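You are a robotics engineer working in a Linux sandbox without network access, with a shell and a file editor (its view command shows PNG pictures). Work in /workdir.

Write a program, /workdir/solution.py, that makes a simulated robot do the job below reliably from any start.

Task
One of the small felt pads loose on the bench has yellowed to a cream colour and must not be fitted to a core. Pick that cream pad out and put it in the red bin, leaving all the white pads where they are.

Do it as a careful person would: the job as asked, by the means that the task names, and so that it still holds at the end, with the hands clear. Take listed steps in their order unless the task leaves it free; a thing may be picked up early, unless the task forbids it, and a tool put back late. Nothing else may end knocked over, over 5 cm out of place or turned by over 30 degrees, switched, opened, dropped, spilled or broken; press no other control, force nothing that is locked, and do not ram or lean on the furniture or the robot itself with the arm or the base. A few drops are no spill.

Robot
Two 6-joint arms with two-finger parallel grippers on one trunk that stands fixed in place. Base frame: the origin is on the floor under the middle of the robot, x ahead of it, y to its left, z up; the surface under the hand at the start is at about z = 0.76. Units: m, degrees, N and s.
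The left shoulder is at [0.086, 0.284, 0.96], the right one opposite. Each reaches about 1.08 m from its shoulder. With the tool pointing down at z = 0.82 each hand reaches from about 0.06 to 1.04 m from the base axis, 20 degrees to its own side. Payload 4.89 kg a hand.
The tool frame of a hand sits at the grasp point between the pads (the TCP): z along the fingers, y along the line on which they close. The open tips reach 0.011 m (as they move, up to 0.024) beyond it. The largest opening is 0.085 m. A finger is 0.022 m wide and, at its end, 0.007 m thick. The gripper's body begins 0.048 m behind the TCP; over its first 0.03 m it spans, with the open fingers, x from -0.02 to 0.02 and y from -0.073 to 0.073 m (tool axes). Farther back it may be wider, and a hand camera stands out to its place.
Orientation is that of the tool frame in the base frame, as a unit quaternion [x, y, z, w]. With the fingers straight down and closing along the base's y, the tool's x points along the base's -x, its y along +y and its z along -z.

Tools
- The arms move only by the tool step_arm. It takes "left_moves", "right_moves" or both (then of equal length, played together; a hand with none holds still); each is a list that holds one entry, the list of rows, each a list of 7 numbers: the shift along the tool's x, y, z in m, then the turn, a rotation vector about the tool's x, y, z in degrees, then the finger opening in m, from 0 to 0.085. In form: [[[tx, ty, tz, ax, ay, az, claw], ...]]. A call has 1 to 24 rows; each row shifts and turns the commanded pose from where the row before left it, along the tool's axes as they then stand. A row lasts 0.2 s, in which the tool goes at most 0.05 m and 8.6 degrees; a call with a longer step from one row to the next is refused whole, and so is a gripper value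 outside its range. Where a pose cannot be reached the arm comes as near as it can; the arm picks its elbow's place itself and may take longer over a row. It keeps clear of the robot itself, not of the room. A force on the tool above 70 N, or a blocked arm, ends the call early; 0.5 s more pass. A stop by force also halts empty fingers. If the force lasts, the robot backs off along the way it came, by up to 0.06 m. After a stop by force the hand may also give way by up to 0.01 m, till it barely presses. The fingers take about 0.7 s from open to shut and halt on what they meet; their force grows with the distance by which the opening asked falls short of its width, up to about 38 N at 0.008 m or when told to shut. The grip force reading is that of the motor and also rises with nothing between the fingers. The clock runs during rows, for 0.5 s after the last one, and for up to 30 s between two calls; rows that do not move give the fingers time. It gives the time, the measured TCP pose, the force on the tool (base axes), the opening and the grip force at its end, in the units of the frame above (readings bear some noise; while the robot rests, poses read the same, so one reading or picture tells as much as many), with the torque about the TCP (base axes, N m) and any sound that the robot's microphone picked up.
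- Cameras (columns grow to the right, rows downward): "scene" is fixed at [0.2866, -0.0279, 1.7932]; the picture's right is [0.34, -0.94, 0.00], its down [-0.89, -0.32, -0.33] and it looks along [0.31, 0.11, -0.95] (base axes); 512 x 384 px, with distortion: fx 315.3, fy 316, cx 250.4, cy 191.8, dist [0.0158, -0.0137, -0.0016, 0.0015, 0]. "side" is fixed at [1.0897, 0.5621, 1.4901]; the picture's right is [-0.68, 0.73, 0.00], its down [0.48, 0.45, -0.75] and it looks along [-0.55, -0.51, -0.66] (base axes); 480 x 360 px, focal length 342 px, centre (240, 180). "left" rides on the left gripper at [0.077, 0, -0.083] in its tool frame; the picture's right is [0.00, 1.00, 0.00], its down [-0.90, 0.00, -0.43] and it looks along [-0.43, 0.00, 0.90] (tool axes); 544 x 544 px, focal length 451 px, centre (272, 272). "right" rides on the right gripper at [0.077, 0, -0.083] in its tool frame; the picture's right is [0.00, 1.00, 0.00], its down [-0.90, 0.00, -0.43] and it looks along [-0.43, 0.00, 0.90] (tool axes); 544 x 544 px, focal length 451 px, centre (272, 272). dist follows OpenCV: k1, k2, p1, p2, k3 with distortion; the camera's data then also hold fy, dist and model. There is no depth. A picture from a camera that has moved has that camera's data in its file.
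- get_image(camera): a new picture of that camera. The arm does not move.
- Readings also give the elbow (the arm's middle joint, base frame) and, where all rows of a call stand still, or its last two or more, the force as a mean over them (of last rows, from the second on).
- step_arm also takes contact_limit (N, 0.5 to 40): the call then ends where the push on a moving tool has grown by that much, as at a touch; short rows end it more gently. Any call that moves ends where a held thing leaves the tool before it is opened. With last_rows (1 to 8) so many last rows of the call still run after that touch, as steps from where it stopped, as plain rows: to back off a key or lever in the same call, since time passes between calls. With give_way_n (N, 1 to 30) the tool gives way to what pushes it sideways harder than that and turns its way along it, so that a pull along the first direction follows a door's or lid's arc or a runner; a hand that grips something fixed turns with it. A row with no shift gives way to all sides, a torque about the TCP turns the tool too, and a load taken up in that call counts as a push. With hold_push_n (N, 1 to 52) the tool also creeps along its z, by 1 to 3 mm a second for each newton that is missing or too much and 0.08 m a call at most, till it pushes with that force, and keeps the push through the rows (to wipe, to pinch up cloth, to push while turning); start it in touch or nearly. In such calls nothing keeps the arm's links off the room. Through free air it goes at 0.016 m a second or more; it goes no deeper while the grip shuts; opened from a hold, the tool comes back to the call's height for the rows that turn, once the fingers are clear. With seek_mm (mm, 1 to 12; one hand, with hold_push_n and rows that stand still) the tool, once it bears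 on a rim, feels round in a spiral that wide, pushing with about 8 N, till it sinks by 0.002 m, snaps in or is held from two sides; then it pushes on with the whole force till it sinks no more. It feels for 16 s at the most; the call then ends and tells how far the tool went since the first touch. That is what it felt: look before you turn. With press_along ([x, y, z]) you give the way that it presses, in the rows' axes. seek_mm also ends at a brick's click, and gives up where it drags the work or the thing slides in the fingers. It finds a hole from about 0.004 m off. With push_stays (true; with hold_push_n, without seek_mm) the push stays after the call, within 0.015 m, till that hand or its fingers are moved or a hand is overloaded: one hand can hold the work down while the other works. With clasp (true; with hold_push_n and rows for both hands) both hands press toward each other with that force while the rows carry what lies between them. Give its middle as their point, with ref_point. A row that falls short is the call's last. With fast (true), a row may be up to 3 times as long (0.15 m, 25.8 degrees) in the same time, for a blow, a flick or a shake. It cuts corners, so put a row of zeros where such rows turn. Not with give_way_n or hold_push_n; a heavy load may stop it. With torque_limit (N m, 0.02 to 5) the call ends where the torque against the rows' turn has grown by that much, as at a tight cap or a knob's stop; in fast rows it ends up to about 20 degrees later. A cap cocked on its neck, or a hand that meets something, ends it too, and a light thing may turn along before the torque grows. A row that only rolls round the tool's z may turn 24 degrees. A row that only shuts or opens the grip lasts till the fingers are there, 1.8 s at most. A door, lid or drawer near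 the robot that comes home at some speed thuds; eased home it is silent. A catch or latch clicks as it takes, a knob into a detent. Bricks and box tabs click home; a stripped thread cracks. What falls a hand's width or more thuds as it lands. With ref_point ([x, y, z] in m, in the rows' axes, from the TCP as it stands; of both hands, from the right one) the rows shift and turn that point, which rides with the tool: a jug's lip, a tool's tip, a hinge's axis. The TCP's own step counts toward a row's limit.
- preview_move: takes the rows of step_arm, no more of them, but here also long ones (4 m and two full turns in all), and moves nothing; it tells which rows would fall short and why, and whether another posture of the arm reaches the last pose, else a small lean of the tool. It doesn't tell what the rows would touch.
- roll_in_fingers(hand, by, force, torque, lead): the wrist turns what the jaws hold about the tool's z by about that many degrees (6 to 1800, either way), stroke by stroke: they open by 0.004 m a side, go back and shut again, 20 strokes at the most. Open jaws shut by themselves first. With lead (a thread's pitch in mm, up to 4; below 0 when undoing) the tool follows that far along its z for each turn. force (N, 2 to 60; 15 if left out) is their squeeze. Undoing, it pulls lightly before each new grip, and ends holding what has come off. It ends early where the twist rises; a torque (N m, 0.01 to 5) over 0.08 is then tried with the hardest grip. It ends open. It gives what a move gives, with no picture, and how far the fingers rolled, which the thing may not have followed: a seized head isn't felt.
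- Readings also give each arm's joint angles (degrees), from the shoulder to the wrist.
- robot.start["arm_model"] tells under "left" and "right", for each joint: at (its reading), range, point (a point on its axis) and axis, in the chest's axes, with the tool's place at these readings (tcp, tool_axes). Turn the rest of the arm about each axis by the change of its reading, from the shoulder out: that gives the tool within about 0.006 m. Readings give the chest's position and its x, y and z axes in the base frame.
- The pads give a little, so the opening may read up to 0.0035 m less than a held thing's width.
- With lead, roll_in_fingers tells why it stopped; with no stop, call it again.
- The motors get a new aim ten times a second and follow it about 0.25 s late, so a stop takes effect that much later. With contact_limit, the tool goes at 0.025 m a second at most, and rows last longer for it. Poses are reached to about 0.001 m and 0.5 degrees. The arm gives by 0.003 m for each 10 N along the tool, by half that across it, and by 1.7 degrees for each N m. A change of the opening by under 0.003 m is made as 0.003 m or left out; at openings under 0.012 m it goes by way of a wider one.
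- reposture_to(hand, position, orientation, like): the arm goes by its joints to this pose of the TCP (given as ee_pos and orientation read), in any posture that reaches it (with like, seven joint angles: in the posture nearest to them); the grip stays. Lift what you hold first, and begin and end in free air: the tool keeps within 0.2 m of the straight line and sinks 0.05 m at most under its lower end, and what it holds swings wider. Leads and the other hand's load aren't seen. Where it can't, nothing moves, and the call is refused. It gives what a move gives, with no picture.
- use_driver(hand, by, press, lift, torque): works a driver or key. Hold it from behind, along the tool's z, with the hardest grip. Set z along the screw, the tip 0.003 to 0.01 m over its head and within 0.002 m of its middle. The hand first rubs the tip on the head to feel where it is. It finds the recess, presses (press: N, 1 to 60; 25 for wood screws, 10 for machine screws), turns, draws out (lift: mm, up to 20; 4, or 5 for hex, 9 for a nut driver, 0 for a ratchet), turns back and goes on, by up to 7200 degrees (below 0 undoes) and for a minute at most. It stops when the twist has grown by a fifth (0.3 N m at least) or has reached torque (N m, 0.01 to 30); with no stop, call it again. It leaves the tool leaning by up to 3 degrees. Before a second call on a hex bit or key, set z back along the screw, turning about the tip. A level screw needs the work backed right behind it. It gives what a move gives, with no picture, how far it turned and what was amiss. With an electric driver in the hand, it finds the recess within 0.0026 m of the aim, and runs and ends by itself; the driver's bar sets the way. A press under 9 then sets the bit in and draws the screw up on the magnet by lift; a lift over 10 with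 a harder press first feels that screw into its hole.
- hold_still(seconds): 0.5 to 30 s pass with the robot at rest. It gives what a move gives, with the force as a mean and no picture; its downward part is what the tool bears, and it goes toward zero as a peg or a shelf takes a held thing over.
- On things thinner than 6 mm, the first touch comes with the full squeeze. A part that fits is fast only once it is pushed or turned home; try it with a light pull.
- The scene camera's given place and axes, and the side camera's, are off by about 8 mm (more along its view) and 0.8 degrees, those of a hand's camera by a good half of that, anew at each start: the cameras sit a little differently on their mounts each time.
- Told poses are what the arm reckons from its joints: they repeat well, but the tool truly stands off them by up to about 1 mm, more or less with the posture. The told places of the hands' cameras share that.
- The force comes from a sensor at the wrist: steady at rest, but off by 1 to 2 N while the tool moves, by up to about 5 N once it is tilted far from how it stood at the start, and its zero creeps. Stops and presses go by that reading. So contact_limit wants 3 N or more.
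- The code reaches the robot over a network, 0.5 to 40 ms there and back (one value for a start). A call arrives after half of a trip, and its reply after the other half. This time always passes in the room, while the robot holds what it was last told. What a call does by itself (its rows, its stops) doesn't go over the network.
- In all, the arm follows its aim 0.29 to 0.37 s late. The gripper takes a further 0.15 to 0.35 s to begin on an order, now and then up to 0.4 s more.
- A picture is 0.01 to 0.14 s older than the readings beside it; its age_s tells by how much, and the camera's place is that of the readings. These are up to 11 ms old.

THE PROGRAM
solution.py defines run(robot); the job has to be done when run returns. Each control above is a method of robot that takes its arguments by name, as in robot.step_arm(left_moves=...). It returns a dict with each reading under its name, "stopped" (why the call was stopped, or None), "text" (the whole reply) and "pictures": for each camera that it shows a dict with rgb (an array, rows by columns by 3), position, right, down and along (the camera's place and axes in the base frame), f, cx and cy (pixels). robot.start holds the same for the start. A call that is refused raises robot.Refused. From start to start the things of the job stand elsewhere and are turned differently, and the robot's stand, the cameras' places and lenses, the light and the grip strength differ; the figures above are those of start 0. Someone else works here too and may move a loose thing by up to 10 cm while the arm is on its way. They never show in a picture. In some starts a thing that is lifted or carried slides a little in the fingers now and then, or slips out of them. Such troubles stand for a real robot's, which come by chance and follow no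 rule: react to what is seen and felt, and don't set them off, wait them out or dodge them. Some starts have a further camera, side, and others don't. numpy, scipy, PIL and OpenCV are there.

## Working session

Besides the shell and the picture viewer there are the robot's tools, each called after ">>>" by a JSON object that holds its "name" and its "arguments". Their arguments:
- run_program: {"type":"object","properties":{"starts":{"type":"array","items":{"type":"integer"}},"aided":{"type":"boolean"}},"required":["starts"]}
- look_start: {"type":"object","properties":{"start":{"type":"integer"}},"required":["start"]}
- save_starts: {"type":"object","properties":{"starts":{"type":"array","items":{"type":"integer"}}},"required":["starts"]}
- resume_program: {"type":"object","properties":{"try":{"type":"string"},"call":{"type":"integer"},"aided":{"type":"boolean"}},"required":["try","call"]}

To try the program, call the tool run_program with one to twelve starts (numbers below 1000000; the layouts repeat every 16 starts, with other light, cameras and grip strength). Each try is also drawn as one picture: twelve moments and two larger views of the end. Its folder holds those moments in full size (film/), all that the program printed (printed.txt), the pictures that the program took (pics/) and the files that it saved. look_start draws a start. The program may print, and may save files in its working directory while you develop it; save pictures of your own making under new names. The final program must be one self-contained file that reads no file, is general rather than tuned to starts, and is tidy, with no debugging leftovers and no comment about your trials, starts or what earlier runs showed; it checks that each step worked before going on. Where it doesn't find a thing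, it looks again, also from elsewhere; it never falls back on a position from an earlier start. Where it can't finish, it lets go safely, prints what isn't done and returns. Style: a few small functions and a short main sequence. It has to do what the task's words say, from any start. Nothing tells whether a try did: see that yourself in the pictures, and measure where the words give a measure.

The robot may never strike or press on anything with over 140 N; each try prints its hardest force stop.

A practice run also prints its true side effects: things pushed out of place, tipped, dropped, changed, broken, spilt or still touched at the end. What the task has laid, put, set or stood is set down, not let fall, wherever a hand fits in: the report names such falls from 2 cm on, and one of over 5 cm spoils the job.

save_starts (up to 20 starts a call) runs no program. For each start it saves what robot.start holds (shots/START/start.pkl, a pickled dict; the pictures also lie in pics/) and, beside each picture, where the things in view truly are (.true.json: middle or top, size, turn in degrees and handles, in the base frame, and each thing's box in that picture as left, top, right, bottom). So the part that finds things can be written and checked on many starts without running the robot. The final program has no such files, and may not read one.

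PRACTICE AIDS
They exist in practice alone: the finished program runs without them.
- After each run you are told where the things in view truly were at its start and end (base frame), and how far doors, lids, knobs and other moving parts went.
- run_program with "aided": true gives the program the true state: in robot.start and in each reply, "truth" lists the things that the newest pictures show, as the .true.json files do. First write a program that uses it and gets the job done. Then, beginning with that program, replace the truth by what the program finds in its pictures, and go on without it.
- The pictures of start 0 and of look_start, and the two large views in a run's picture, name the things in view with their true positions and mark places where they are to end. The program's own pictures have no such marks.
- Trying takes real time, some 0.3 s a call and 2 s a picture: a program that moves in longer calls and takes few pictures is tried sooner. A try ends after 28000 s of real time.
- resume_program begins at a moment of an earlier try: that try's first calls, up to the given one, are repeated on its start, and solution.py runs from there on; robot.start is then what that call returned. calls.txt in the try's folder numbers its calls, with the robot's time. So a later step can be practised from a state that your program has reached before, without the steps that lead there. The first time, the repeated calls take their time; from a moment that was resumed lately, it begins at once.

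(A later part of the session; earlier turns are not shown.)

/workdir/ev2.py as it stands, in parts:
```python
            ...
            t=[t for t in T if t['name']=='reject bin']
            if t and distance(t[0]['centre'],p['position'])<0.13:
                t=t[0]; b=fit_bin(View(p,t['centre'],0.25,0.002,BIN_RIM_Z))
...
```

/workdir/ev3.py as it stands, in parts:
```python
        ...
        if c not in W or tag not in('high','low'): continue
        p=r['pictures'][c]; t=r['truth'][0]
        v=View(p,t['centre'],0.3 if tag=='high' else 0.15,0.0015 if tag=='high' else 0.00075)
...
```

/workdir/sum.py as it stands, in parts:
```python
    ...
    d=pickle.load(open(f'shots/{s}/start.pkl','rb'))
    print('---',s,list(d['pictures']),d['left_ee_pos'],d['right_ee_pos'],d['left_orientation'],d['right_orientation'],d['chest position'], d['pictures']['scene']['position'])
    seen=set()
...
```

View /workdir/pics/m.png

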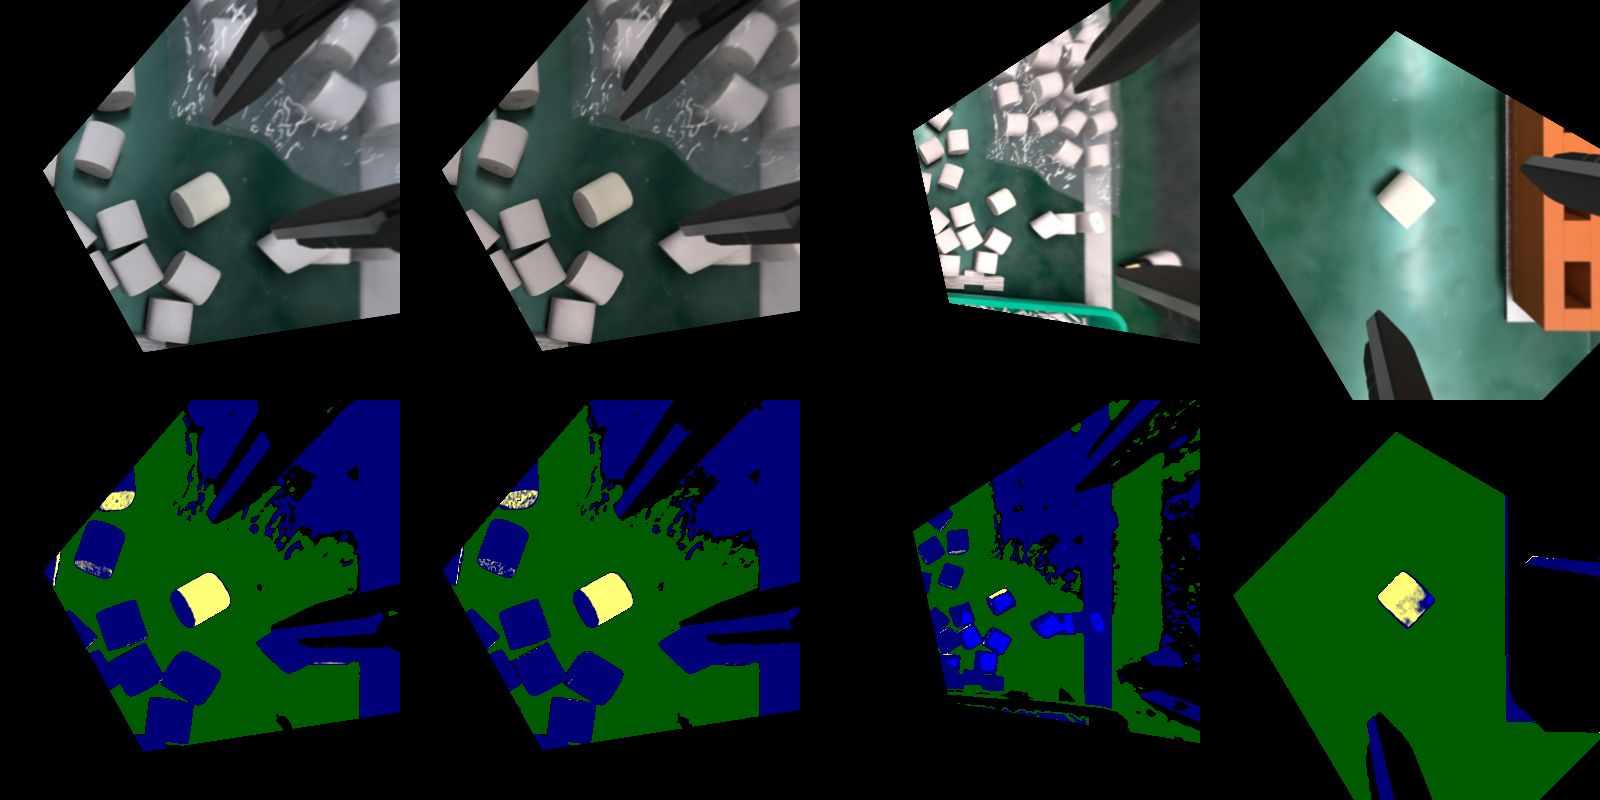

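```bash
cd /workdir; cat > solution.py <<'E'
"""Pick the cream felt pad from among the white ones and set it down in the red bin.

A pose is the array [x, y, z, yaw, lean_x, lean_y]: the TCP, the tool's turn about the
vertical, and how far the fingers lean toward the base's x and y (angles in radians).
"""
from collections import namedtuple
from itertools import product

import cv2
import numpy as np
from scipy import ndimage
from scipy.spatial.transform import Rotation

BENCH_Z = 0.76
BENCH_MIDDLE, BENCH_HALF = (0.72, 0.0), 0.7
PAD_WIDTH, PAD_THICKNESS, PAD_LENGTH = 0.032, 0.018, 0.030
PAD_Z = BENCH_Z + PAD_THICKNESS / 2
BIN_RIM_HALF, BIN_FLOOR_HALF = np.array([0.0765, 0.1015]), np.array([0.062, 0.087])
BIN_RIM_Z, BIN_FLOOR_Z = BENCH_Z + 0.085, BENCH_Z + 0.003

FULL_OPENING, RELEASE_OPENING = 0.085, 0.044
HELD_WIDTHS = (0.004, 0.025)    # one felt pad, squashed by the grip
TIP_REACH, TIP_HALF_WIDTH, TIP_THICKNESS = 0.024, 0.011, 0.007
WRIST_TO_TCP, WRIST_LINK, WRIST_OFFSET = 0.242, 0.1, 0.133
MAX_STRETCH = 0.803             # shoulder to wrist, with the elbow still a little bent
TRAVEL_Z = BENCH_Z + 0.135      # a carried pad clears the bin's rim
WIDE_LOOK, CLOSE_LOOK, SHADED_LOOK = 0.24, 0.135, 0.06    # from the TCP to the place looked at
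TOUCH_N = 4
ATTEMPTS = 10

Pad = namedtuple("Pad", "centre yaw upright")    # yaw: the direction of its width
Bin = namedtuple("Bin", "xy yaw")                # yaw: the direction of its short sides
Sighting = namedtuple("Sighting", "pad view yaw")


class Setback(Exception):
    """A step did not work out; the job goes on from a fresh look."""


# ---------------------------------------------------------------- geometry

def turned(points, yaw):
    """2D points turned about the origin."""
    cos, sin = np.cos(yaw), np.sin(yaw)
    return np.asarray(points) @ [[cos, sin], [-sin, cos]]


def distance(a, b):
    return float(np.hypot(a[0] - b[0], a[1] - b[1]))


def at_height(xy, z):
    return np.column_stack([xy, np.full(len(xy), z)])


def lattice(*axes):
    return np.array(list(product(*axes)))


def leaning(lean_x, lean_y):
    return Rotation.from_rotvec([lean_y, -lean_x, 0])


def rotation(pose):
    return leaning(*pose[4:]) * Rotation.from_euler("yz", [np.pi, pose[3]])


def tool_axis(pose):
    lean = np.hypot(*pose[4:])
    return np.array([*pose[4:] * np.sinc(lean / np.pi), -np.cos(lean)])


def shifted(pose, shift):
    return np.concatenate([pose[:3] + shift, pose[3:]])


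def finger_tips(pose, opening):
    """Points all over the ends of both fingers."""
    across = opening / 2 + np.linspace(0, TIP_THICKNESS, 3)
    points = lattice(np.linspace(-TIP_HALF_WIDTH, TIP_HALF_WIDTH, 5), [*across, *-across], [TIP_REACH])
    return rotation(pose).apply(points) + pose[:3]


def lowered_to(pose, opening, z):
    """The pose moved along the fingers till their lowest corner is at height z."""
    axis = tool_axis(pose)
    return shifted(pose, axis * (z - finger_tips(pose, opening)[:, 2].min()) / axis[2])


def bin_corners(bin_, half, z):
    return at_height(turned(lattice([-1, 1], [-1, 1]) * half, bin_.yaw) + bin_.xy, z)


def is_over(bin_, xy):
    return bool((abs(turned(np.subtract(xy[:2], bin_.xy), -bin_.yaw)) < BIN_RIM_HALF).all())


def bin_clearance(bin_, pose, opening):
    """The least distance between the bin's walls and the fingers, gripper body and camera."""
    span = np.linspace(-1, 1, 9)
    hand = np.vstack([lattice([-0.014, 0.014], span * (opening / 2 + 0.025), [0, -0.025]),
                      lattice([-0.02, 0.02], span * 0.073, [-0.048]),
                      lattice(0.068 + span * 0.03, [-0.022, 0, 0.022], [-0.061])])
    points = np.vstack([rotation(pose).apply(hand) + pose[:3], finger_tips(pose, opening)])
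    xy = abs(turned(points[:, :2] - bin_.xy, -bin_.yaw))
    beside = np.maximum((BIN_FLOOR_HALF - xy).min(1), (xy - BIN_RIM_HALF).max(1))
    return np.maximum(beside, points[:, 2] - BIN_RIM_Z).min()


def pad_height(upright):
    return PAD_LENGTH if upright else PAD_THICKNESS


def pad_ends(pad):
    """The rims of a pad's two flat, oval ends."""
    angle = np.linspace(0, 2 * np.pi, 20, endpoint=False)
    wide, thick = (np.sign(c) * abs(c) ** 0.85 * size / 2 for c, size in
                   ((np.cos(angle), PAD_WIDTH), (np.sin(angle), PAD_THICKNESS)))
    ends = []
    for side in (-1, 1):
        along = np.full(len(angle), side * PAD_LENGTH / 2)
        y, z = (thick, along) if pad.upright else (along, thick)
        ends.append(np.column_stack([turned(np.column_stack([wide, y]), pad.yaw), z]) + pad.centre)
    return ends


# ---------------------------------------------------------------- seeing

def project(picture, points):
    """The columns and rows at which points appear in a picture."""
    rays = points - picture["position"]
    depth = np.maximum(rays @ picture["along"], 1e-3)
    u, v = rays @ picture["right"] / depth, rays @ picture["down"] / depth
    k1, k2, p1, p2, k3 = picture.get("dist", np.zeros(5))
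    r2 = np.minimum(u * u + v * v, 2.0)
    gain = 1 + r2 * (k1 + r2 * (k2 + r2 * k3))
    u, v = (u * gain + 2 * p1 * u * v + p2 * (r2 + 2 * u * u),
            v * gain + 2 * p2 * u * v + p1 * (r2 + 2 * v * v))
    return (np.float32(picture["cx"] - 0.5 + picture["f"] * u),
            np.float32(picture["cy"] - 0.5 + picture.get("fy", picture["f"]) * v))


class View:
    """A picture redrawn as a map of a level plane, with its cells sorted by colour.

    white is the tint (log of red and green over blue) of a white pad in that camera.
    """

    def __init__(self, picture, centre, half, cell, white=(0, 0), z=PAD_Z):
        self.eye, self.cell, self.z = np.asarray(picture["position"]), cell, z
        self.origin = np.asarray(centre[:2]) - half
        steps = np.arange(0, 2 * half, cell)
        self.xy = np.dstack(np.meshgrid(steps, steps)) + self.origin
        column, row = project(picture, np.dstack([self.xy, np.full(self.xy.shape[:2], z)]))
        blur = np.clip(0.5 * cell * picture["f"] / (self.eye[2] - z), 0.4, 1.5)
        rgb = cv2.GaussianBlur(np.float32(picture["rgb"]), (0, 0), blur)
        self.seen = (column > 1) & (column < rgb.shape[1] - 2) & (row > 1) & (row < rgb.shape[0] - 2)
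        rgb = 1 + cv2.remap(rgb, column, row, cv2.INTER_LINEAR)

        self.level, self.glaring = rgb.mean(2), rgb.max(2) > 249
        self.tint = tint = np.log(rgb[..., :2] / rgb[..., 2:]) - white
        green = tint[..., 1] - tint[..., 0]
        yellow = np.where(self.glaring, tint.max(2), tint.mean(2))    # clipping only hides yellow
        self.bench = self.seen & (green > 0.16) & (green < 1.4) & (abs(tint[..., 1] - 0.25) < 0.4)
        self.red = self.seen & (green < -0.55) & (tint[..., 1] < -0.3 * green)
        self.pale = self.seen & (abs(green) < 0.11) & (abs(yellow) < 0.16) & (self.level > 40)
        readable = self.pale & (abs(green) < 0.06) & (self.level > 60) & (rgb[..., 2] < 250)
        self.cream = readable * np.interp(yellow, [0.04, 0.06, 0.12, 0.15], [0, 1, 1, 0])

    def area(self, weights):
        return weights.sum() * self.cell ** 2

    def covered(self, points):
        """The mask of the cells that a convex body with these corners hides."""
        rays = points - self.eye
        xy = self.eye[:2] + rays[:, :2] * (self.z - self.eye[2]) / rays[:, 2:]
        outline = cv2.convexHull(np.int32(np.round((xy - self.origin) / self.cell * 16)))
        return cv2.fillConvexPoly(np.zeros(self.seen.shape, np.uint8), outline, 1, shift=4) > 0

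    def blobs(self, mask, least, most):
        """The masks of the connected patches whose area lies between least and most."""
        side = max(2, round(0.005 / self.cell))
        mask = cv2.morphologyEx(np.uint8(mask), cv2.MORPH_OPEN, np.ones((side, side)))
        count, labels, stats, _ = cv2.connectedComponentsWithStats(mask)
        return [labels == i for i in range(1, count)
                if least < stats[i, cv2.CC_STAT_AREA] * self.cell ** 2 < most]

    def room(self, free):
        """Each cell's distance from the nearest one that is not free; negative within those."""
        return self.cell * (ndimage.distance_transform_edt(free) - ndimage.distance_transform_edt(~free))


def white_pads(view):
    """The middle and the usual tint of the pads that lie singly on the bench; None if too few."""
    places, tints = [], []
    for blob in view.blobs(view.seen & ~view.bench, 700e-6, 2200e-6):
        top = blob & view.pale & (view.level > max(90, 0.72 * view.level[blob].max()))
        readable = top & ~view.glaring
        if (top.sum() > 0.35 * blob.sum() and readable.sum() > 0.05 * blob.sum()
                and np.ptp(view.xy[blob], axis=0).max() < 0.06):
            places.append(view.xy[blob].mean(0))
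            tints.append(np.median(view.tint[readable], axis=0))
    return (np.median(places, axis=0), np.median(tints, axis=0)) if len(places) >= 5 else None


def cream_spots(view, count):
    """The places and areas of the largest cream patches that are no larger than a pad."""
    def area_within(side):
        cells = round(side / view.cell) | 1
        return cv2.boxFilter(view.cream, -1, (cells, cells), normalize=False) * view.cell ** 2

    area = 2 * area_within(0.044) - area_within(0.07)
    peaks = ndimage.gaussian_filter(area, 0.006 / view.cell)
    spots = []
    for _ in range(count):
        best = np.unravel_index(peaks.argmax(), peaks.shape)
        if area[best] > 50e-6:
            spots.append((view.xy[best], area[best]))
        peaks[np.linalg.norm(view.xy - view.xy[best], axis=2) < 0.04] = -np.inf
    return spots


def climb(score, starts, steps, rounds):
    """The parameters with the highest score that ever finer steps from these starts lead to."""
    moves = [sign * move for move in np.diag(steps) if move.any() for sign in (1, -1)]
    results = []
    for best in np.array(starts, float):
        value = score(best)
        for scale in 0.5 ** np.arange(rounds):
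            before = -np.inf
            while value > before:
                before = value
                for move in moves:
                    trial = score(best + scale * move)
                    if trial > value:
                        best, value = best + scale * move, trial
        results.append((value, best))
    return max(results, key=lambda result: result[0])[1]


def pad_faces(view, pad):
    """The masks of a pad's curved side and of the flat end that faces the camera."""
    ends = pad_ends(pad)
    end = np.zeros_like(view.seen)
    for rim in ends:
        if (view.eye - rim.mean(0)) @ (rim.mean(0) - pad.centre) > 0:
            end = view.covered(rim)
    return view.covered(np.vstack(ends)) & ~end, end


def fit_pad(view, xy):
    """Fit a lying or upright pad near xy, on the bench or on top of something.

    Only the curved side of the yellowed pad is cream; its ends look like any other pad's.
    """
    as_side = np.where(view.pale, np.maximum(1.2 * view.cream - 0.2, 0.8 * view.glaring - 0.2), -1)
    as_end = np.where(view.pale, 0.5 - view.cream, -1)

    def posed(values):
        x, y, yaw, raised, upright = values
        rest = np.array([x, y, BENCH_Z + pad_height(upright) / 2])
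        sight = view.eye - rest
        return Pad(rest + sight * np.clip(raised, 0, 0.04) / sight[2], yaw, bool(upright))

    def score(values):
        side, end = pad_faces(view, posed(values))
        return as_side[side].sum() + as_end[end].sum()

    starts = [[*xy, yaw, 0, upright] for yaw in np.radians(range(0, 180, 30)) for upright in (0, 1)]
    resting = climb(score, starts, [0.004, 0.004, 0.2, 0, 0], 4)
    raised = climb(score, [resting], [0.002, 0.002, 0.1, 0.008, 0], 3)
    return posed(raised if raised[3] > 0.01 else resting)


def judge_pad(view, pad):
    """Tell "cream", "glaring" (too bright to tell) or "other" of a fitted pad."""
    side, end = pad_faces(view, pad)
    readable = side & (~view.glaring | (view.cream > 0.5))
    if view.pale[side | end].mean() < 0.75:
        return "other"
    if view.area(view.cream[side]) > 180e-6 and view.cream[readable].mean() > 0.55:
        return "cream"
    return "glaring" if view.glaring[side].mean() > 0.3 else "other"


def fit_bin(view):
    """The red bin that a view of the plane of its rim shows, or None."""
    def outline(values):
        bin_ = Bin(values[:2], values[2])
        return view.covered(np.vstack([bin_corners(bin_, BIN_RIM_HALF, BIN_RIM_Z),
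                                       bin_corners(bin_, BIN_FLOOR_HALF, BENCH_Z)]))

    for blob in sorted(view.blobs(view.red, 0.008, 0.07), key=np.sum, reverse=True):
        red = view.covered(at_height(view.xy[blob], view.z))
        evidence = np.select([red, view.bench, view.seen], [1, -1, -0.2], 0)
        starts = [[*view.xy[red].mean(0), yaw] for yaw in np.radians([0, 45, 90, 135])]
        values = climb(lambda v: evidence[outline(v)].sum(), starts, [0.016, 0.016, 0.2], 4)
        fitted = outline(values)
        if (fitted & red).sum() > max(0.6 * fitted.sum(), 0.85 * red.sum()):
            return Bin(values[:2], values[2])
    return None


# ---------------------------------------------------------------- moving

class Arm:
    """One arm with its gripper and camera."""

    def __init__(self, robot, name):
        self.robot, self.name, self.reading = robot, name, robot.start
        self.shoulder = np.add(robot.start["chest position"], robot.start["arm_model"][name]["point"][0])
        self.opening = FULL_OPENING
        self.white = None

    @property
    def pose(self):
        tool = Rotation.from_quat(self.reading[self.name + "_orientation"])
        axis = tool.apply([0, 0, 1])
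        lean = axis[:2] / np.sinc(np.arccos(np.clip(-axis[2], -1, 1)) / np.pi)
        ahead = (leaning(*lean).inv() * tool).apply([-1, 0, 0])
        return np.array([*self.reading[self.name + "_ee_pos"], np.arctan2(ahead[1], ahead[0]), *lean])

    @property
    def width(self):
        return self.reading[self.name + "_width"]

    @property
    def holding(self):
        return self.opening == 0 and HELD_WIDTHS[0] < self.width < HELD_WIDTHS[1]

    def heading(self, xy):
        return np.arctan2(xy[1] - self.shoulder[1], xy[0] - self.shoulder[0])

    def reaches(self, pose):
        axis = tool_axis(pose)
        wrist = pose[:3] - WRIST_TO_TCP * axis - self.shoulder
        radius = np.hypot(*wrist[:2])
        lean = np.arctan2(axis[:2] @ wrist[:2] / radius, -axis[2])
        out = np.sqrt(max(radius ** 2 - WRIST_OFFSET ** 2, 0))
        return np.hypot(out - WRIST_LINK * np.cos(lean), wrist[2] - WRIST_LINK * np.sin(lean)) < MAX_STRETCH

    def aim(self, point, back=0.0, yaw=None, max_lean=40):
        """The most upright pose in reach that points at point from back metres off, or None."""
        heading = self.heading(point)
        for lean in np.radians(range(0, max_lean + 1, 2)):
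            pose = np.array([*point, heading if yaw is None else yaw, *turned([lean, 0], heading)])
            pose = shifted(pose, -back * tool_axis(pose))
            if self.reaches(pose):
                return pose
        return None

    def play(self, rows, **options):
        """Run rows; tell whether they all ran."""
        for first in range(0, len(rows), 24):
            moves = [np.array(rows[first:first + 24], float).tolist()]
            self.reading = self.robot.step_arm(**{self.name + "_moves": moves}, **options)
            if self.reading["stopped"]:
                return False
        return True

    def rows_to(self, goal, step):
        start = self.pose
        turn = abs(goal[3] - start[3]) + np.linalg.norm(goal[4:] - start[4:])
        count = 1 + int(max(np.linalg.norm(goal[:3] - start[:3]) / step, turn / np.radians(8)))
        poses = np.linspace(start, goal, count + 1)
        rows = []
        for here, there in zip(poses, [*poses[1:], goal]):
            into_tool = rotation(here).inv()
            rows.append([*into_tool.apply(there[:3] - here[:3]),
                         *(into_tool * rotation(there)).as_rotvec(degrees=True), self.opening])
        return rows

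    def move(self, goal):
        """Go straight to a pose through free air."""
        if not self.play(self.rows_to(goal, 0.035)):
            raise Setback(self.reading["stopped"])
        if np.linalg.norm(self.pose[:3] - goal[:3]) > 0.012:
            raise Setback(f"the {self.name} hand fell short of its goal")

    def creep(self, goal):
        """Go slowly to a pose, stopping at a touch; tell how far above it the hand ends."""
        self.play(self.rows_to(goal, 0.004), contact_limit=TOUCH_N)
        return self.pose[2] - goal[2]

    def above(self, pose):
        """The pose at travelling height over a lower one."""
        if pose[2] > TRAVEL_Z - 0.01:
            return pose
        upright = self.aim([*pose[:2], TRAVEL_Z], yaw=pose[3])
        same_lean = shifted(pose, [0, 0, TRAVEL_Z - pose[2]])
        return same_lean if upright is None or self.reaches(same_lean) else upright

    def rise(self):
        if self.pose[2] < TRAVEL_Z - 0.01:
            self.move(self.above(self.pose))

    def travel(self, goal):
        """Go to a pose, or as far as over it, without sinking below travelling height."""
        if goal is None:
            raise Setback(f"a place lies beyond the {self.name} hand's reach")
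        self.rise()
        self.move(self.above(goal))

    def park(self):
        """Wait beside the trunk, clear of the other arm and of the fixed cameras' view."""
        home = np.array([*self.shoulder + [0.34, 0.13 * np.sign(self.shoulder[1]), 0.12], 0, 0, 0])
        if np.linalg.norm(self.pose[:3] - home[:3]) > 0.02:
            self.travel(home)

    def set_fingers(self, opening):
        self.opening = opening
        for _ in range(3):
            before = self.width
            self.play([[0, 0, 0, 0, 0, 0, opening]])
            if abs(self.width - opening) < 0.003 or (opening == 0 and abs(self.width - before) < 0.002):
                return
        raise Setback(f"the {self.name} fingers did not follow")

    def picture(self):
        return take_picture(self.robot, self.name)


def take_picture(robot, camera):
    return robot.get_image(camera=camera)["pictures"][camera]


# ---------------------------------------------------------------- planning

def plan_grasp(arm, sighting, bin_, blocked):
    """The pose and opening that grip the pad with the most room for the fingers.

    Flat faces are preferred, since the pad may roll between fingers on its rounded edges.
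    Closing directions in blocked have run into something before.
    """
    pad, view = sighting.pad, sighting.view
    own = ndimage.binary_dilation(view.covered(np.vstack(pad_ends(pad))), iterations=round(0.003 / view.cell))
    room = view.room(view.bench | own | (view.level < 40))
    heading, foot_z = arm.heading(pad.centre), pad.centre[2] - pad_height(pad.upright) / 2
    plans = []
    for quarter, gap, slide in product(range(4), (0.01, 0.007, 0.005, 0.003), (0, -0.005, 0.005)):
        twist = (pad.yaw + quarter * np.pi / 2 - heading + np.pi) % (2 * np.pi) - np.pi
        yaw, on_edges = heading + twist, quarter % 2
        pose = arm.aim(pad.centre + [*turned([slide, 0], yaw), 0], 0.02, yaw, max_lean=30)
        if pose is None or abs(twist) > np.radians(125):
            continue
        opening = 2 * gap + (PAD_WIDTH if on_edges else pad_height(not pad.upright))
        pose = lowered_to(pose, opening, foot_z + 0.0025)
        tips = finger_tips(pose, opening)
        cells = (tips[:, 1::-1] - view.origin[::-1]).T / view.cell
        margin = min(gap, ndimage.map_coordinates(room, cells, order=1, mode="nearest").min(),
                     bin_clearance(bin_, pose, opening))
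        drawbacks = (0.003 * on_edges + 0.1 * abs(slide) + 0.0005 * abs(yaw - sighting.yaw)
                     + max(0, tips[:, 2].max() - foot_z - 0.011)
                     + 0.005 * sum(abs(np.cos(yaw - other)) > 0.9 for other in blocked))
        plans.append((margin - drawbacks, pose, opening))
    if not plans:
        raise Setback("the cream pad lies out of reach")
    return max(plans, key=lambda plan: plan[0])[1:]


def plan_release(arm, bin_):
    """The pose that lays the pad on the bin's floor clear of its walls; None if there is none."""
    heading = arm.heading(bin_.xy)
    plans = []
    for offset in lattice([-0.02, 0, 0.02], [-0.04, -0.02, 0, 0.02, 0.04]):
        pose = arm.aim([*bin_.xy + turned(offset, bin_.yaw), BIN_FLOOR_Z], 0.03, max_lean=10)
        for twist in np.radians(range(-105, 106, 15)) if pose is not None else ():
            pose = lowered_to(np.array([*pose[:3], heading + twist, *pose[4:]]), RELEASE_OPENING,
                              BIN_FLOOR_Z + 0.001)
            clearance = bin_clearance(bin_, pose, RELEASE_OPENING)
            if clearance > 0.004:
                drawbacks = 0.05 * np.hypot(*offset) + 0.001 * abs(pose[3] - arm.pose[3])
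                plans.append((min(clearance, 0.012) - drawbacks, pose))
    return max(plans, key=lambda plan: plan[0])[1] if plans else None


def free_place(view, near, arms, needed):
    """The bare spot of the bench nearest to near that these arms reach upright, or None."""
    free = view.room(view.bench) > needed
    for arm in arms:
        free &= np.linalg.norm(view.xy - arm.shoulder[:2], axis=2) < 0.85
    places = view.xy[free]
    return places[np.linalg.norm(places - near[:2], axis=1).argmin()] if len(places) else None


def camera_error(first, second):
    """How far the second sighting is off, told from one made with the hand turned otherwise."""
    apart = complex(*(second.pad.centre - first.pad.centre)[:2])
    error = apart / (1 - np.exp(1j * (first.yaw - second.yaw)))
    return np.array([error.real, error.imag, 0])


# ---------------------------------------------------------------- the job

class Job:
    """The steps of the job, and what has been seen so far."""

    def __init__(self, robot):
        self.robot = robot
        self.arms = [Arm(robot, "left"), Arm(robot, "right")]
        self.bin = None
        self.heap = np.array(BENCH_MIDDLE)    # the middle of the loose pads
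        self.overviews = []                   # the bench in the fixed cameras
        self.last_place = None                # where the cream pad was last seen or held
        self.blocked = []

    def carrier(self):
        return next((arm for arm in self.arms if arm.holding), None)

    def arm_for(self, xy):
        """Of the arms that reach xy at ease, the one nearer the bin; the other gets out of its way."""
        easy = [arm for arm in self.arms if arm.aim([*xy[:2], PAD_Z], 0.02, max_lean=8) is not None]
        goal = self.bin.xy if easy and self.bin else xy
        chosen = min(easy or self.arms, key=lambda arm: distance(arm.shoulder, goal))
        for arm in self.arms:
            if arm is not chosen:
                arm.park()
        return chosen

    def sweep(self, near):
        """Look over the bench with the hand cameras, nearest places first."""
        places = lattice([0.48, 0.68, 0.88], [-0.5, -0.25, 0, 0.25, 0.5])
        for place in sorted(places, key=lambda xy: distance(xy, near)):
            yield self.arm_for(place), place

    def look_wide(self, arm, xy):
        arm.travel(arm.aim([*xy[:2], PAD_Z], WIDE_LOOK))
        return arm.picture()

    def survey(self):
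        """With both arms out of the way, find the pads and the bin in the fixed cameras."""
        for arm in self.arms:
            arm.park()
        cameras = sorted(set(self.robot.start["pictures"]) - {"left", "right"})
        self.overviews, heaps, bins = [], [], []
        for picture in (take_picture(self.robot, camera) for camera in cameras):
            pads = white_pads(View(picture, BENCH_MIDDLE, BENCH_HALF, 0.0025))
            self.overviews.append(View(picture, BENCH_MIDDLE, BENCH_HALF, 0.0025, pads[1] if pads else 0))
            heaps += [pads[0]] if pads else []
            bins.append(fit_bin(View(picture, BENCH_MIDDLE, BENCH_HALF, 0.004, z=BIN_RIM_Z)))
        self.heap = heaps[0] if heaps else self.heap
        self.bin = next(filter(None, bins), None) or self.search_bin()

    def search_bin(self):
        for arm, place in self.sweep(self.bin.xy if self.bin else BENCH_MIDDLE):
            found = fit_bin(View(self.look_wide(arm, place), place, 0.35, 0.003, z=BIN_RIM_Z))
            if found:
                return found
        raise Setback("no red bin is to be seen")

    def learn_white(self, arm):
        """Measure the tint of the white pads in a hand's camera."""
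        for offset in ([0, 0], [0, -0.1], [0, 0.1], [-0.1, 0], [0.1, 0]):
            if arm.white is None:
                place = self.heap + offset
                pads = white_pads(View(self.look_wide(arm, place), place, 0.3, 0.0015))
                arm.white = pads[1] if pads else None
        if arm.white is None:
            raise Setback("too few white pads are in view to judge colours by")

    def sight(self, arm, xy, yaw=None):
        """Look closely at a place; the sighting of the cream pad there, or None."""
        pose = arm.aim([*xy[:2], PAD_Z], CLOSE_LOOK, yaw)
        arm.travel(pose)
        for in_shade in (False, True):
            picture = arm.picture()
            spots = cream_spots(View(picture, xy, 0.07, 0.001, arm.white), 1)
            xy = spots[0][0] if spots else xy[:2]
            view = View(picture, xy, 0.065, 0.0007, arm.white)
            pad = fit_pad(view, xy)
            verdict = judge_pad(view, pad)
            if verdict == "cream":
                return Sighting(pad, view, pose[3])
            shading = arm.aim(pad.centre, SHADED_LOOK, pose[3])
            if (verdict != "glaring" or in_shade or shading is None
                    or bin_clearance(self.bin, shading, FULL_OPENING) < 0.01):
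                return None
            arm.creep(shading)

    def likely_places(self):
        """Where the cream pad may be: near its last place, in the overviews, then anywhere."""
        def spots_around(arm, place):
            self.learn_white(arm)
            view = View(self.look_wide(arm, place), place, 0.3, 0.002, arm.white)
            return [xy for xy, _ in cream_spots(view, 3)]

        near = self.heap if self.last_place is None else self.last_place
        hints = [spot for view in self.overviews for spot in cream_spots(view, 6)]
        hints.sort(key=lambda spot: -spot[1] / (1 + (distance(spot[0], near) / 0.15) ** 2))
        yield from (xy for xy, _ in hints[:2])
        if self.last_place is not None:
            yield self.last_place
            yield from spots_around(self.arm_for(near), near)
        yield from (xy for xy, _ in hints[2:5])
        for arm, place in self.sweep(near):
            yield from spots_around(arm, place)

    def find_pad(self):
        """The arm that has the cream pad in close view, and its sighting."""
        tried = []
        for xy in self.likely_places():
            if (is_over(self.bin, xy) or any(distance(xy, other) < 0.025 for other in tried)
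                    or all(arm.aim([*xy[:2], PAD_Z], 0.02, max_lean=30) is None for arm in self.arms)):
                continue
            tried.append(xy)
            arm = self.arm_for(xy)
            self.learn_white(arm)
            sighting = self.sight(arm, xy)
            if sighting:
                self.last_place = sighting.pad.centre
                return arm, sighting
        raise Setback("no cream pad is to be seen")

    def sight_again(self, arm, earlier, yaw):
        sighting = self.sight(arm, earlier.pad.centre, yaw)
        if not sighting or distance(sighting.pad.centre, earlier.pad.centre) > 0.018:
            raise Setback("the cream pad is no longer seen where it was")
        return sighting

    def pick(self, arm, first):
        """Grip and lift the pad, having seen it from two sides to cancel the camera's error."""
        yaw = plan_grasp(arm, first, self.bin, self.blocked)[0][3]
        if abs(yaw - first.yaw) < np.radians(50):
            first = self.sight_again(arm, first, yaw - np.copysign(np.radians(60), yaw - first.yaw))
        second = self.sight_again(arm, first, yaw)
        grasp, opening = plan_grasp(arm, second, self.bin, self.blocked)
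        error = camera_error(first, second)
        if np.linalg.norm(error) > 0.011:
            raise Setback("two looks at the cream pad disagree")
        grasp = shifted(grasp, -error)
        if abs(grasp[3] - yaw) > np.radians(20):
            arm.travel(grasp)
        arm.set_fingers(opening)
        arm.move(shifted(grasp, -0.05 * tool_axis(grasp)))
        if arm.creep(grasp) > 0.004:
            self.blocked.append(grasp[3])
            raise Setback("the fingers met something on their way down")
        arm.set_fingers(0)
        if not arm.holding:
            arm.set_fingers(opening)
            raise Setback("the fingers did not close on one pad")
        self.blocked.clear()
        arm.rise()

    def look_into_bin(self, arm):
        """Find the bin anew from straight above it; gives that view."""
        height = 0.19
        for _ in range(4):
            arm.travel(arm.aim([*self.bin.xy, BENCH_Z], height, max_lean=46))
            view = View(arm.picture(), self.bin.xy, 0.25, 0.002, z=BIN_RIM_Z)
            found, expected = fit_bin(view), self.bin
            self.bin = found or expected
            if found and distance(found.xy, expected.xy) < 0.035:
                return view
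            height = 0.19 if found else 0.3
        raise Setback("the bin is not where it was")

    def lay_down(self, arm, pose):
        """Lower the pad till it touches down, let go and lift the hand clear."""
        arm.travel(pose)
        arm.move(shifted(pose, [0, 0, TRAVEL_Z - pose[2] - 0.015]))
        short = arm.creep(pose)
        if not arm.holding:
            raise Setback("the pad slipped out of the fingers")
        if short > 0.025:
            raise Setback("the hand met something on its way down")
        self.last_place = arm.pose[:2]
        arm.set_fingers(RELEASE_OPENING)
        arm.rise()
        arm.set_fingers(FULL_OPENING)

    def put_in_bin(self, arm):
        """Lay the held pad in the bin; False if this arm cannot get into it."""
        if plan_release(arm, self.bin) is None:
            return False
        self.look_into_bin(arm)
        pose = plan_release(arm, self.bin)
        if pose is not None:
            self.lay_down(arm, pose)
        return pose is not None

    def put_on_bench(self, arm):
        """Lay the held pad on a bare part of the bench that both arms reach."""
        wishes = (free_place(view, self.heap, self.arms, needed)
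                  for needed in (0.09, 0.06, 0.04) for view in self.overviews)
        for wish in (xy for xy in wishes if xy is not None):
            arm.travel(arm.aim([*wish, BENCH_Z], 0.19))
            place = free_place(View(arm.picture(), wish, 0.12, 0.002), wish, self.arms, 0.04)
            if place is not None:
                return self.lay_down(arm, lowered_to(arm.aim([*place, BENCH_Z]), RELEASE_OPENING,
                                                     BENCH_Z + 0.001))
        raise Setback("the bench has no bare place for the pad")

    def pad_is_in_bin(self, arm):
        view = self.look_into_bin(arm)
        floor = view.covered(bin_corners(self.bin, BIN_RIM_HALF - 0.005, BIN_RIM_Z))
        return bool(view.blobs(view.pale & floor & (view.level > 80), 80e-6, 1200e-6))

    def attempt(self):
        """Take the job as far as it goes from how things stand; tell whether it is done."""
        self.survey()
        arm = self.carrier()
        if arm is None:
            lost_near_bin = self.last_place is not None and distance(self.last_place, self.bin.xy) < 0.2
            if lost_near_bin and self.pad_is_in_bin(self.arm_for(self.bin.xy)):
                return True
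            arm, sighting = self.find_pad()
            self.pick(arm, sighting)
        if self.put_in_bin(arm):
            return self.pad_is_in_bin(arm)
        self.put_on_bench(arm)
        return False

    def recover(self):
        """Lift the hands clear, note where a carried pad was, and open empty fingers."""
        for arm in self.arms:
            if arm.opening == 0:
                self.last_place = arm.pose[:2]
                arm.set_fingers(0)
            arm.rise()
            if not arm.holding and arm.width < FULL_OPENING - 0.003:
                arm.set_fingers(FULL_OPENING)

    def finish(self):
        """Lay down whatever is still held and draw both hands back."""
        if self.carrier():
            self.put_on_bench(self.carrier())
        for arm in self.arms:
            arm.park()


def run(robot):
    job = Job(robot)

    def tried(step):
        try:
            return step()
        except (Setback, robot.Refused) as setback:
            print(f"Setback: {setback}")
            if step != job.recover:
                tried(job.recover)
            return False

    done = any(tried(job.attempt) for _ in range(ATTEMPTS))
    tried(job.finish)
    print("The cream pad is in the red bin." if done else "Not done: the cream pad is not in the red bin.")
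E
cat > t1.py <<'E'
import pickle,json,time,numpy as np
from solution import *
class R: pass
for s in range(16):
    r=R(); r.start=pickle.load(open(f'shots/{s}/start.pkl','rb')); T=json.load(open(f'shots/{s}/pics/000_scene.true.json'))['things']
    j=Job(r); b=Bin(np.array(T[1]['centre'][:2]),np.radians(T[1]['yaw']))
    o=f'{s}'
    for a in j.arms:
        t0=time.time(); p=plan_release(a,b)
        o+=f' {a.name} '+('None' if p is None else f'off{np.round(turned(p[:2]-b.xy,-b.yaw),3)} z{p[2]:.3f} yaw{np.degrees(p[3]):.0f} lean{np.degrees(np.hypot(*p[4:])):.0f} c{bin_clearance(b,p,0.044):.3f}')
    g=j.arms[0].aim(T[0]['centre'],0.02)
    print(o, 'pad lean',np.degrees(np.hypot(*g[4:])).round(), round(time.time()-t0,2))
print(j.arms[0].pose, rotation(j.arms[0].pose).as_quat(), r.start['left_orientation'])
p=np.array([0,0,0,0.7,0.2,-0.1]); print(rotation(p).apply([0,0,1]),tool_axis(p))
E
python t1.py
```

```text
0 left off[0. 0.] z0.788 yaw-23 lean0 c0.004 right off[0. 0.] z0.788 yaw-31 lean0 c0.004 pad lean 0.0 0.04
1 left off[-0.001 -0.002] z0.790 yaw62 lean4 c0.006 right off[0. 0.] z0.788 yaw47 lean0 c0.004 pad lean 0.0 0.04
2 left off[0. 0.] z0.788 yaw-7 lean0 c0.004 right off[0. 0.] z0.788 yaw7 lean0 c0.004 pad lean 0.0 0.04
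3 left off[0. 0.] z0.788 yaw-53 lean0 c0.004 right off[0. 0.] z0.788 yaw-48 lean0 c0.004 pad lean 0.0 0.04
4 left off[0. 0.] z0.788 yaw0 lean0 c0.004 right off[0. 0.] z0.788 yaw7 lean0 c0.004 pad lean 0.0 0.04
5 left off[0. 0.] z0.788 yaw-1 lean0 c0.004 right off[0. 0.] z0.788 yaw-6 lean0 c0.004 pad lean 0.0 0.04
6 left off[0. 0.] z0.788 yaw-30 lean0 c0.004 right off[0. 0.] z0.788 yaw-19 lean0 c0.004 pad lean 0.0 0.04
7 left None right off[0. 0.] z0.788 yaw-55 lean0 c0.004 pad lean 0.0 0.04
8 left off[0. 0.] z0.788 yaw-4 lean0 c0.004 right off[0. 0.] z0.788 yaw-4 lean0 c0.004 pad lean 0.0 0.04
9 left None right off[0. 0.] z0.788 yaw1 lean0 c0.004 pad lean 0.0 0.04
10 left None right off[0.02 0.  ] z0.788 yaw27 lean0 c0.004 pad lean 6.0 0.04
11 left off[0. 0.] z0.788 yaw-31 lean0 c0.004 right off[0. 0.] z0.788 yaw-27 lean0 c0.004 pad lean 6.0 0.04
12 left off[0. 0.] z0.788 yaw-1 lean0 c0.004 right off[0. 0.] z0.788 yaw-6 lean0 c0.004 pad lean 0.0 0.04
13 left off[0. 0.] z0.788 yaw-54 lean0 c0.004 right off[0. 0.] z0.788 yaw-55 lean0 c0.004 pad lean 0.0 0.04
14 left off[0. 0.] z0.788 yaw59 lean0 c0.004 right off[0. 0.] z0.788 yaw-64 lean0 c0.004 pad lean 0.0 0.04
15 left None right off[0.001 0.015] z0.793 yaw-89 lean10 c0.007 pad lean 2.0 0.03
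[0.6656 0.2973 1.0814 0.002  0.     0.    ] [-9.99999500e-04  9.99999500e-01  6.12323093e-20  6.12323093e-17] [-0.001, 1.0, 0.0, 0.0]
[ 0.1983375  -0.09916875 -0.97510399] [ 0.1983375  -0.09916875 -0.97510399]
```

```bash
cd /workdir; sed -i 's/\[-0.022, 0, 0.022\], \[-0.061\]/[-0.022, 0, 0.022], [-0.069]/; s/if clearance > 0.004:/if clearance > 0.007:/' solution.py; python t1.py | cut -c1-150 | sed -n '2p;8p;11p;16p'; cp solution.py clean.py
cat > dbg_tail.py <<'E'


# ---- debug harness
def _wrap(owner, name, fmt):
    f = getattr(owner, name) if not isinstance(owner, dict) else owner[name]
    def g(*a, **k):
        r = f(*a, **k)
        print(name, fmt(r, *a))
        return r
    if isinstance(owner, dict): owner[name] = g
    else: setattr(owner, name, g)
_r = lambda v, n=3: np.round(v, n).tolist()
_wrap(globals(), 'judge_pad', lambda r, v, p: f"{r} {_r(p.centre, 4)} yaw {np.degrees(p.yaw):.0f} {'U' if p.upright else ''} a{v.area(v.cream[pad_faces(v, p)[0]])*1e6:.0f}")
_wrap(globals(), 'camera_error', lambda r, a, b: f"{_r(r[:2], 4)} -> {_r(b.pad.centre - r, 4)}")
_wrap(Arm, 'creep', lambda r, a, g: f"{a.name} t{a.reading['time']} short {r:.4f} z{a.pose[2]:.4f} yaw{np.degrees(g[3]):.0f} lean{np.degrees(np.hypot(*g[4:])):.0f} w{a.width} {'touch' if a.reading['stopped'] else ''}")
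E
cat clean.py dbg_tail.py > solution.py
```

```text
1 left off[-0.001 -0.002] z0.790 yaw47 lean4 c0.008 right off[0. 0.] z0.788 yaw47 lean0 c0.012 pad lean 0.0 0.04
7 left off[-0.022 -0.002] z0.791 yaw-81 lean6 c0.008 right off[0. 0.] z0.788 yaw-85 lean0 c0.012 pad lean 0.0 0.04
10 left None right off[0.02 0.  ] z0.788 yaw42 lean0 c0.012 pad lean 6.0 0.04
15 left None right off[0.001 0.015] z0.793 yaw-89 lean10 c0.008 pad lean 2.0 0.04
```

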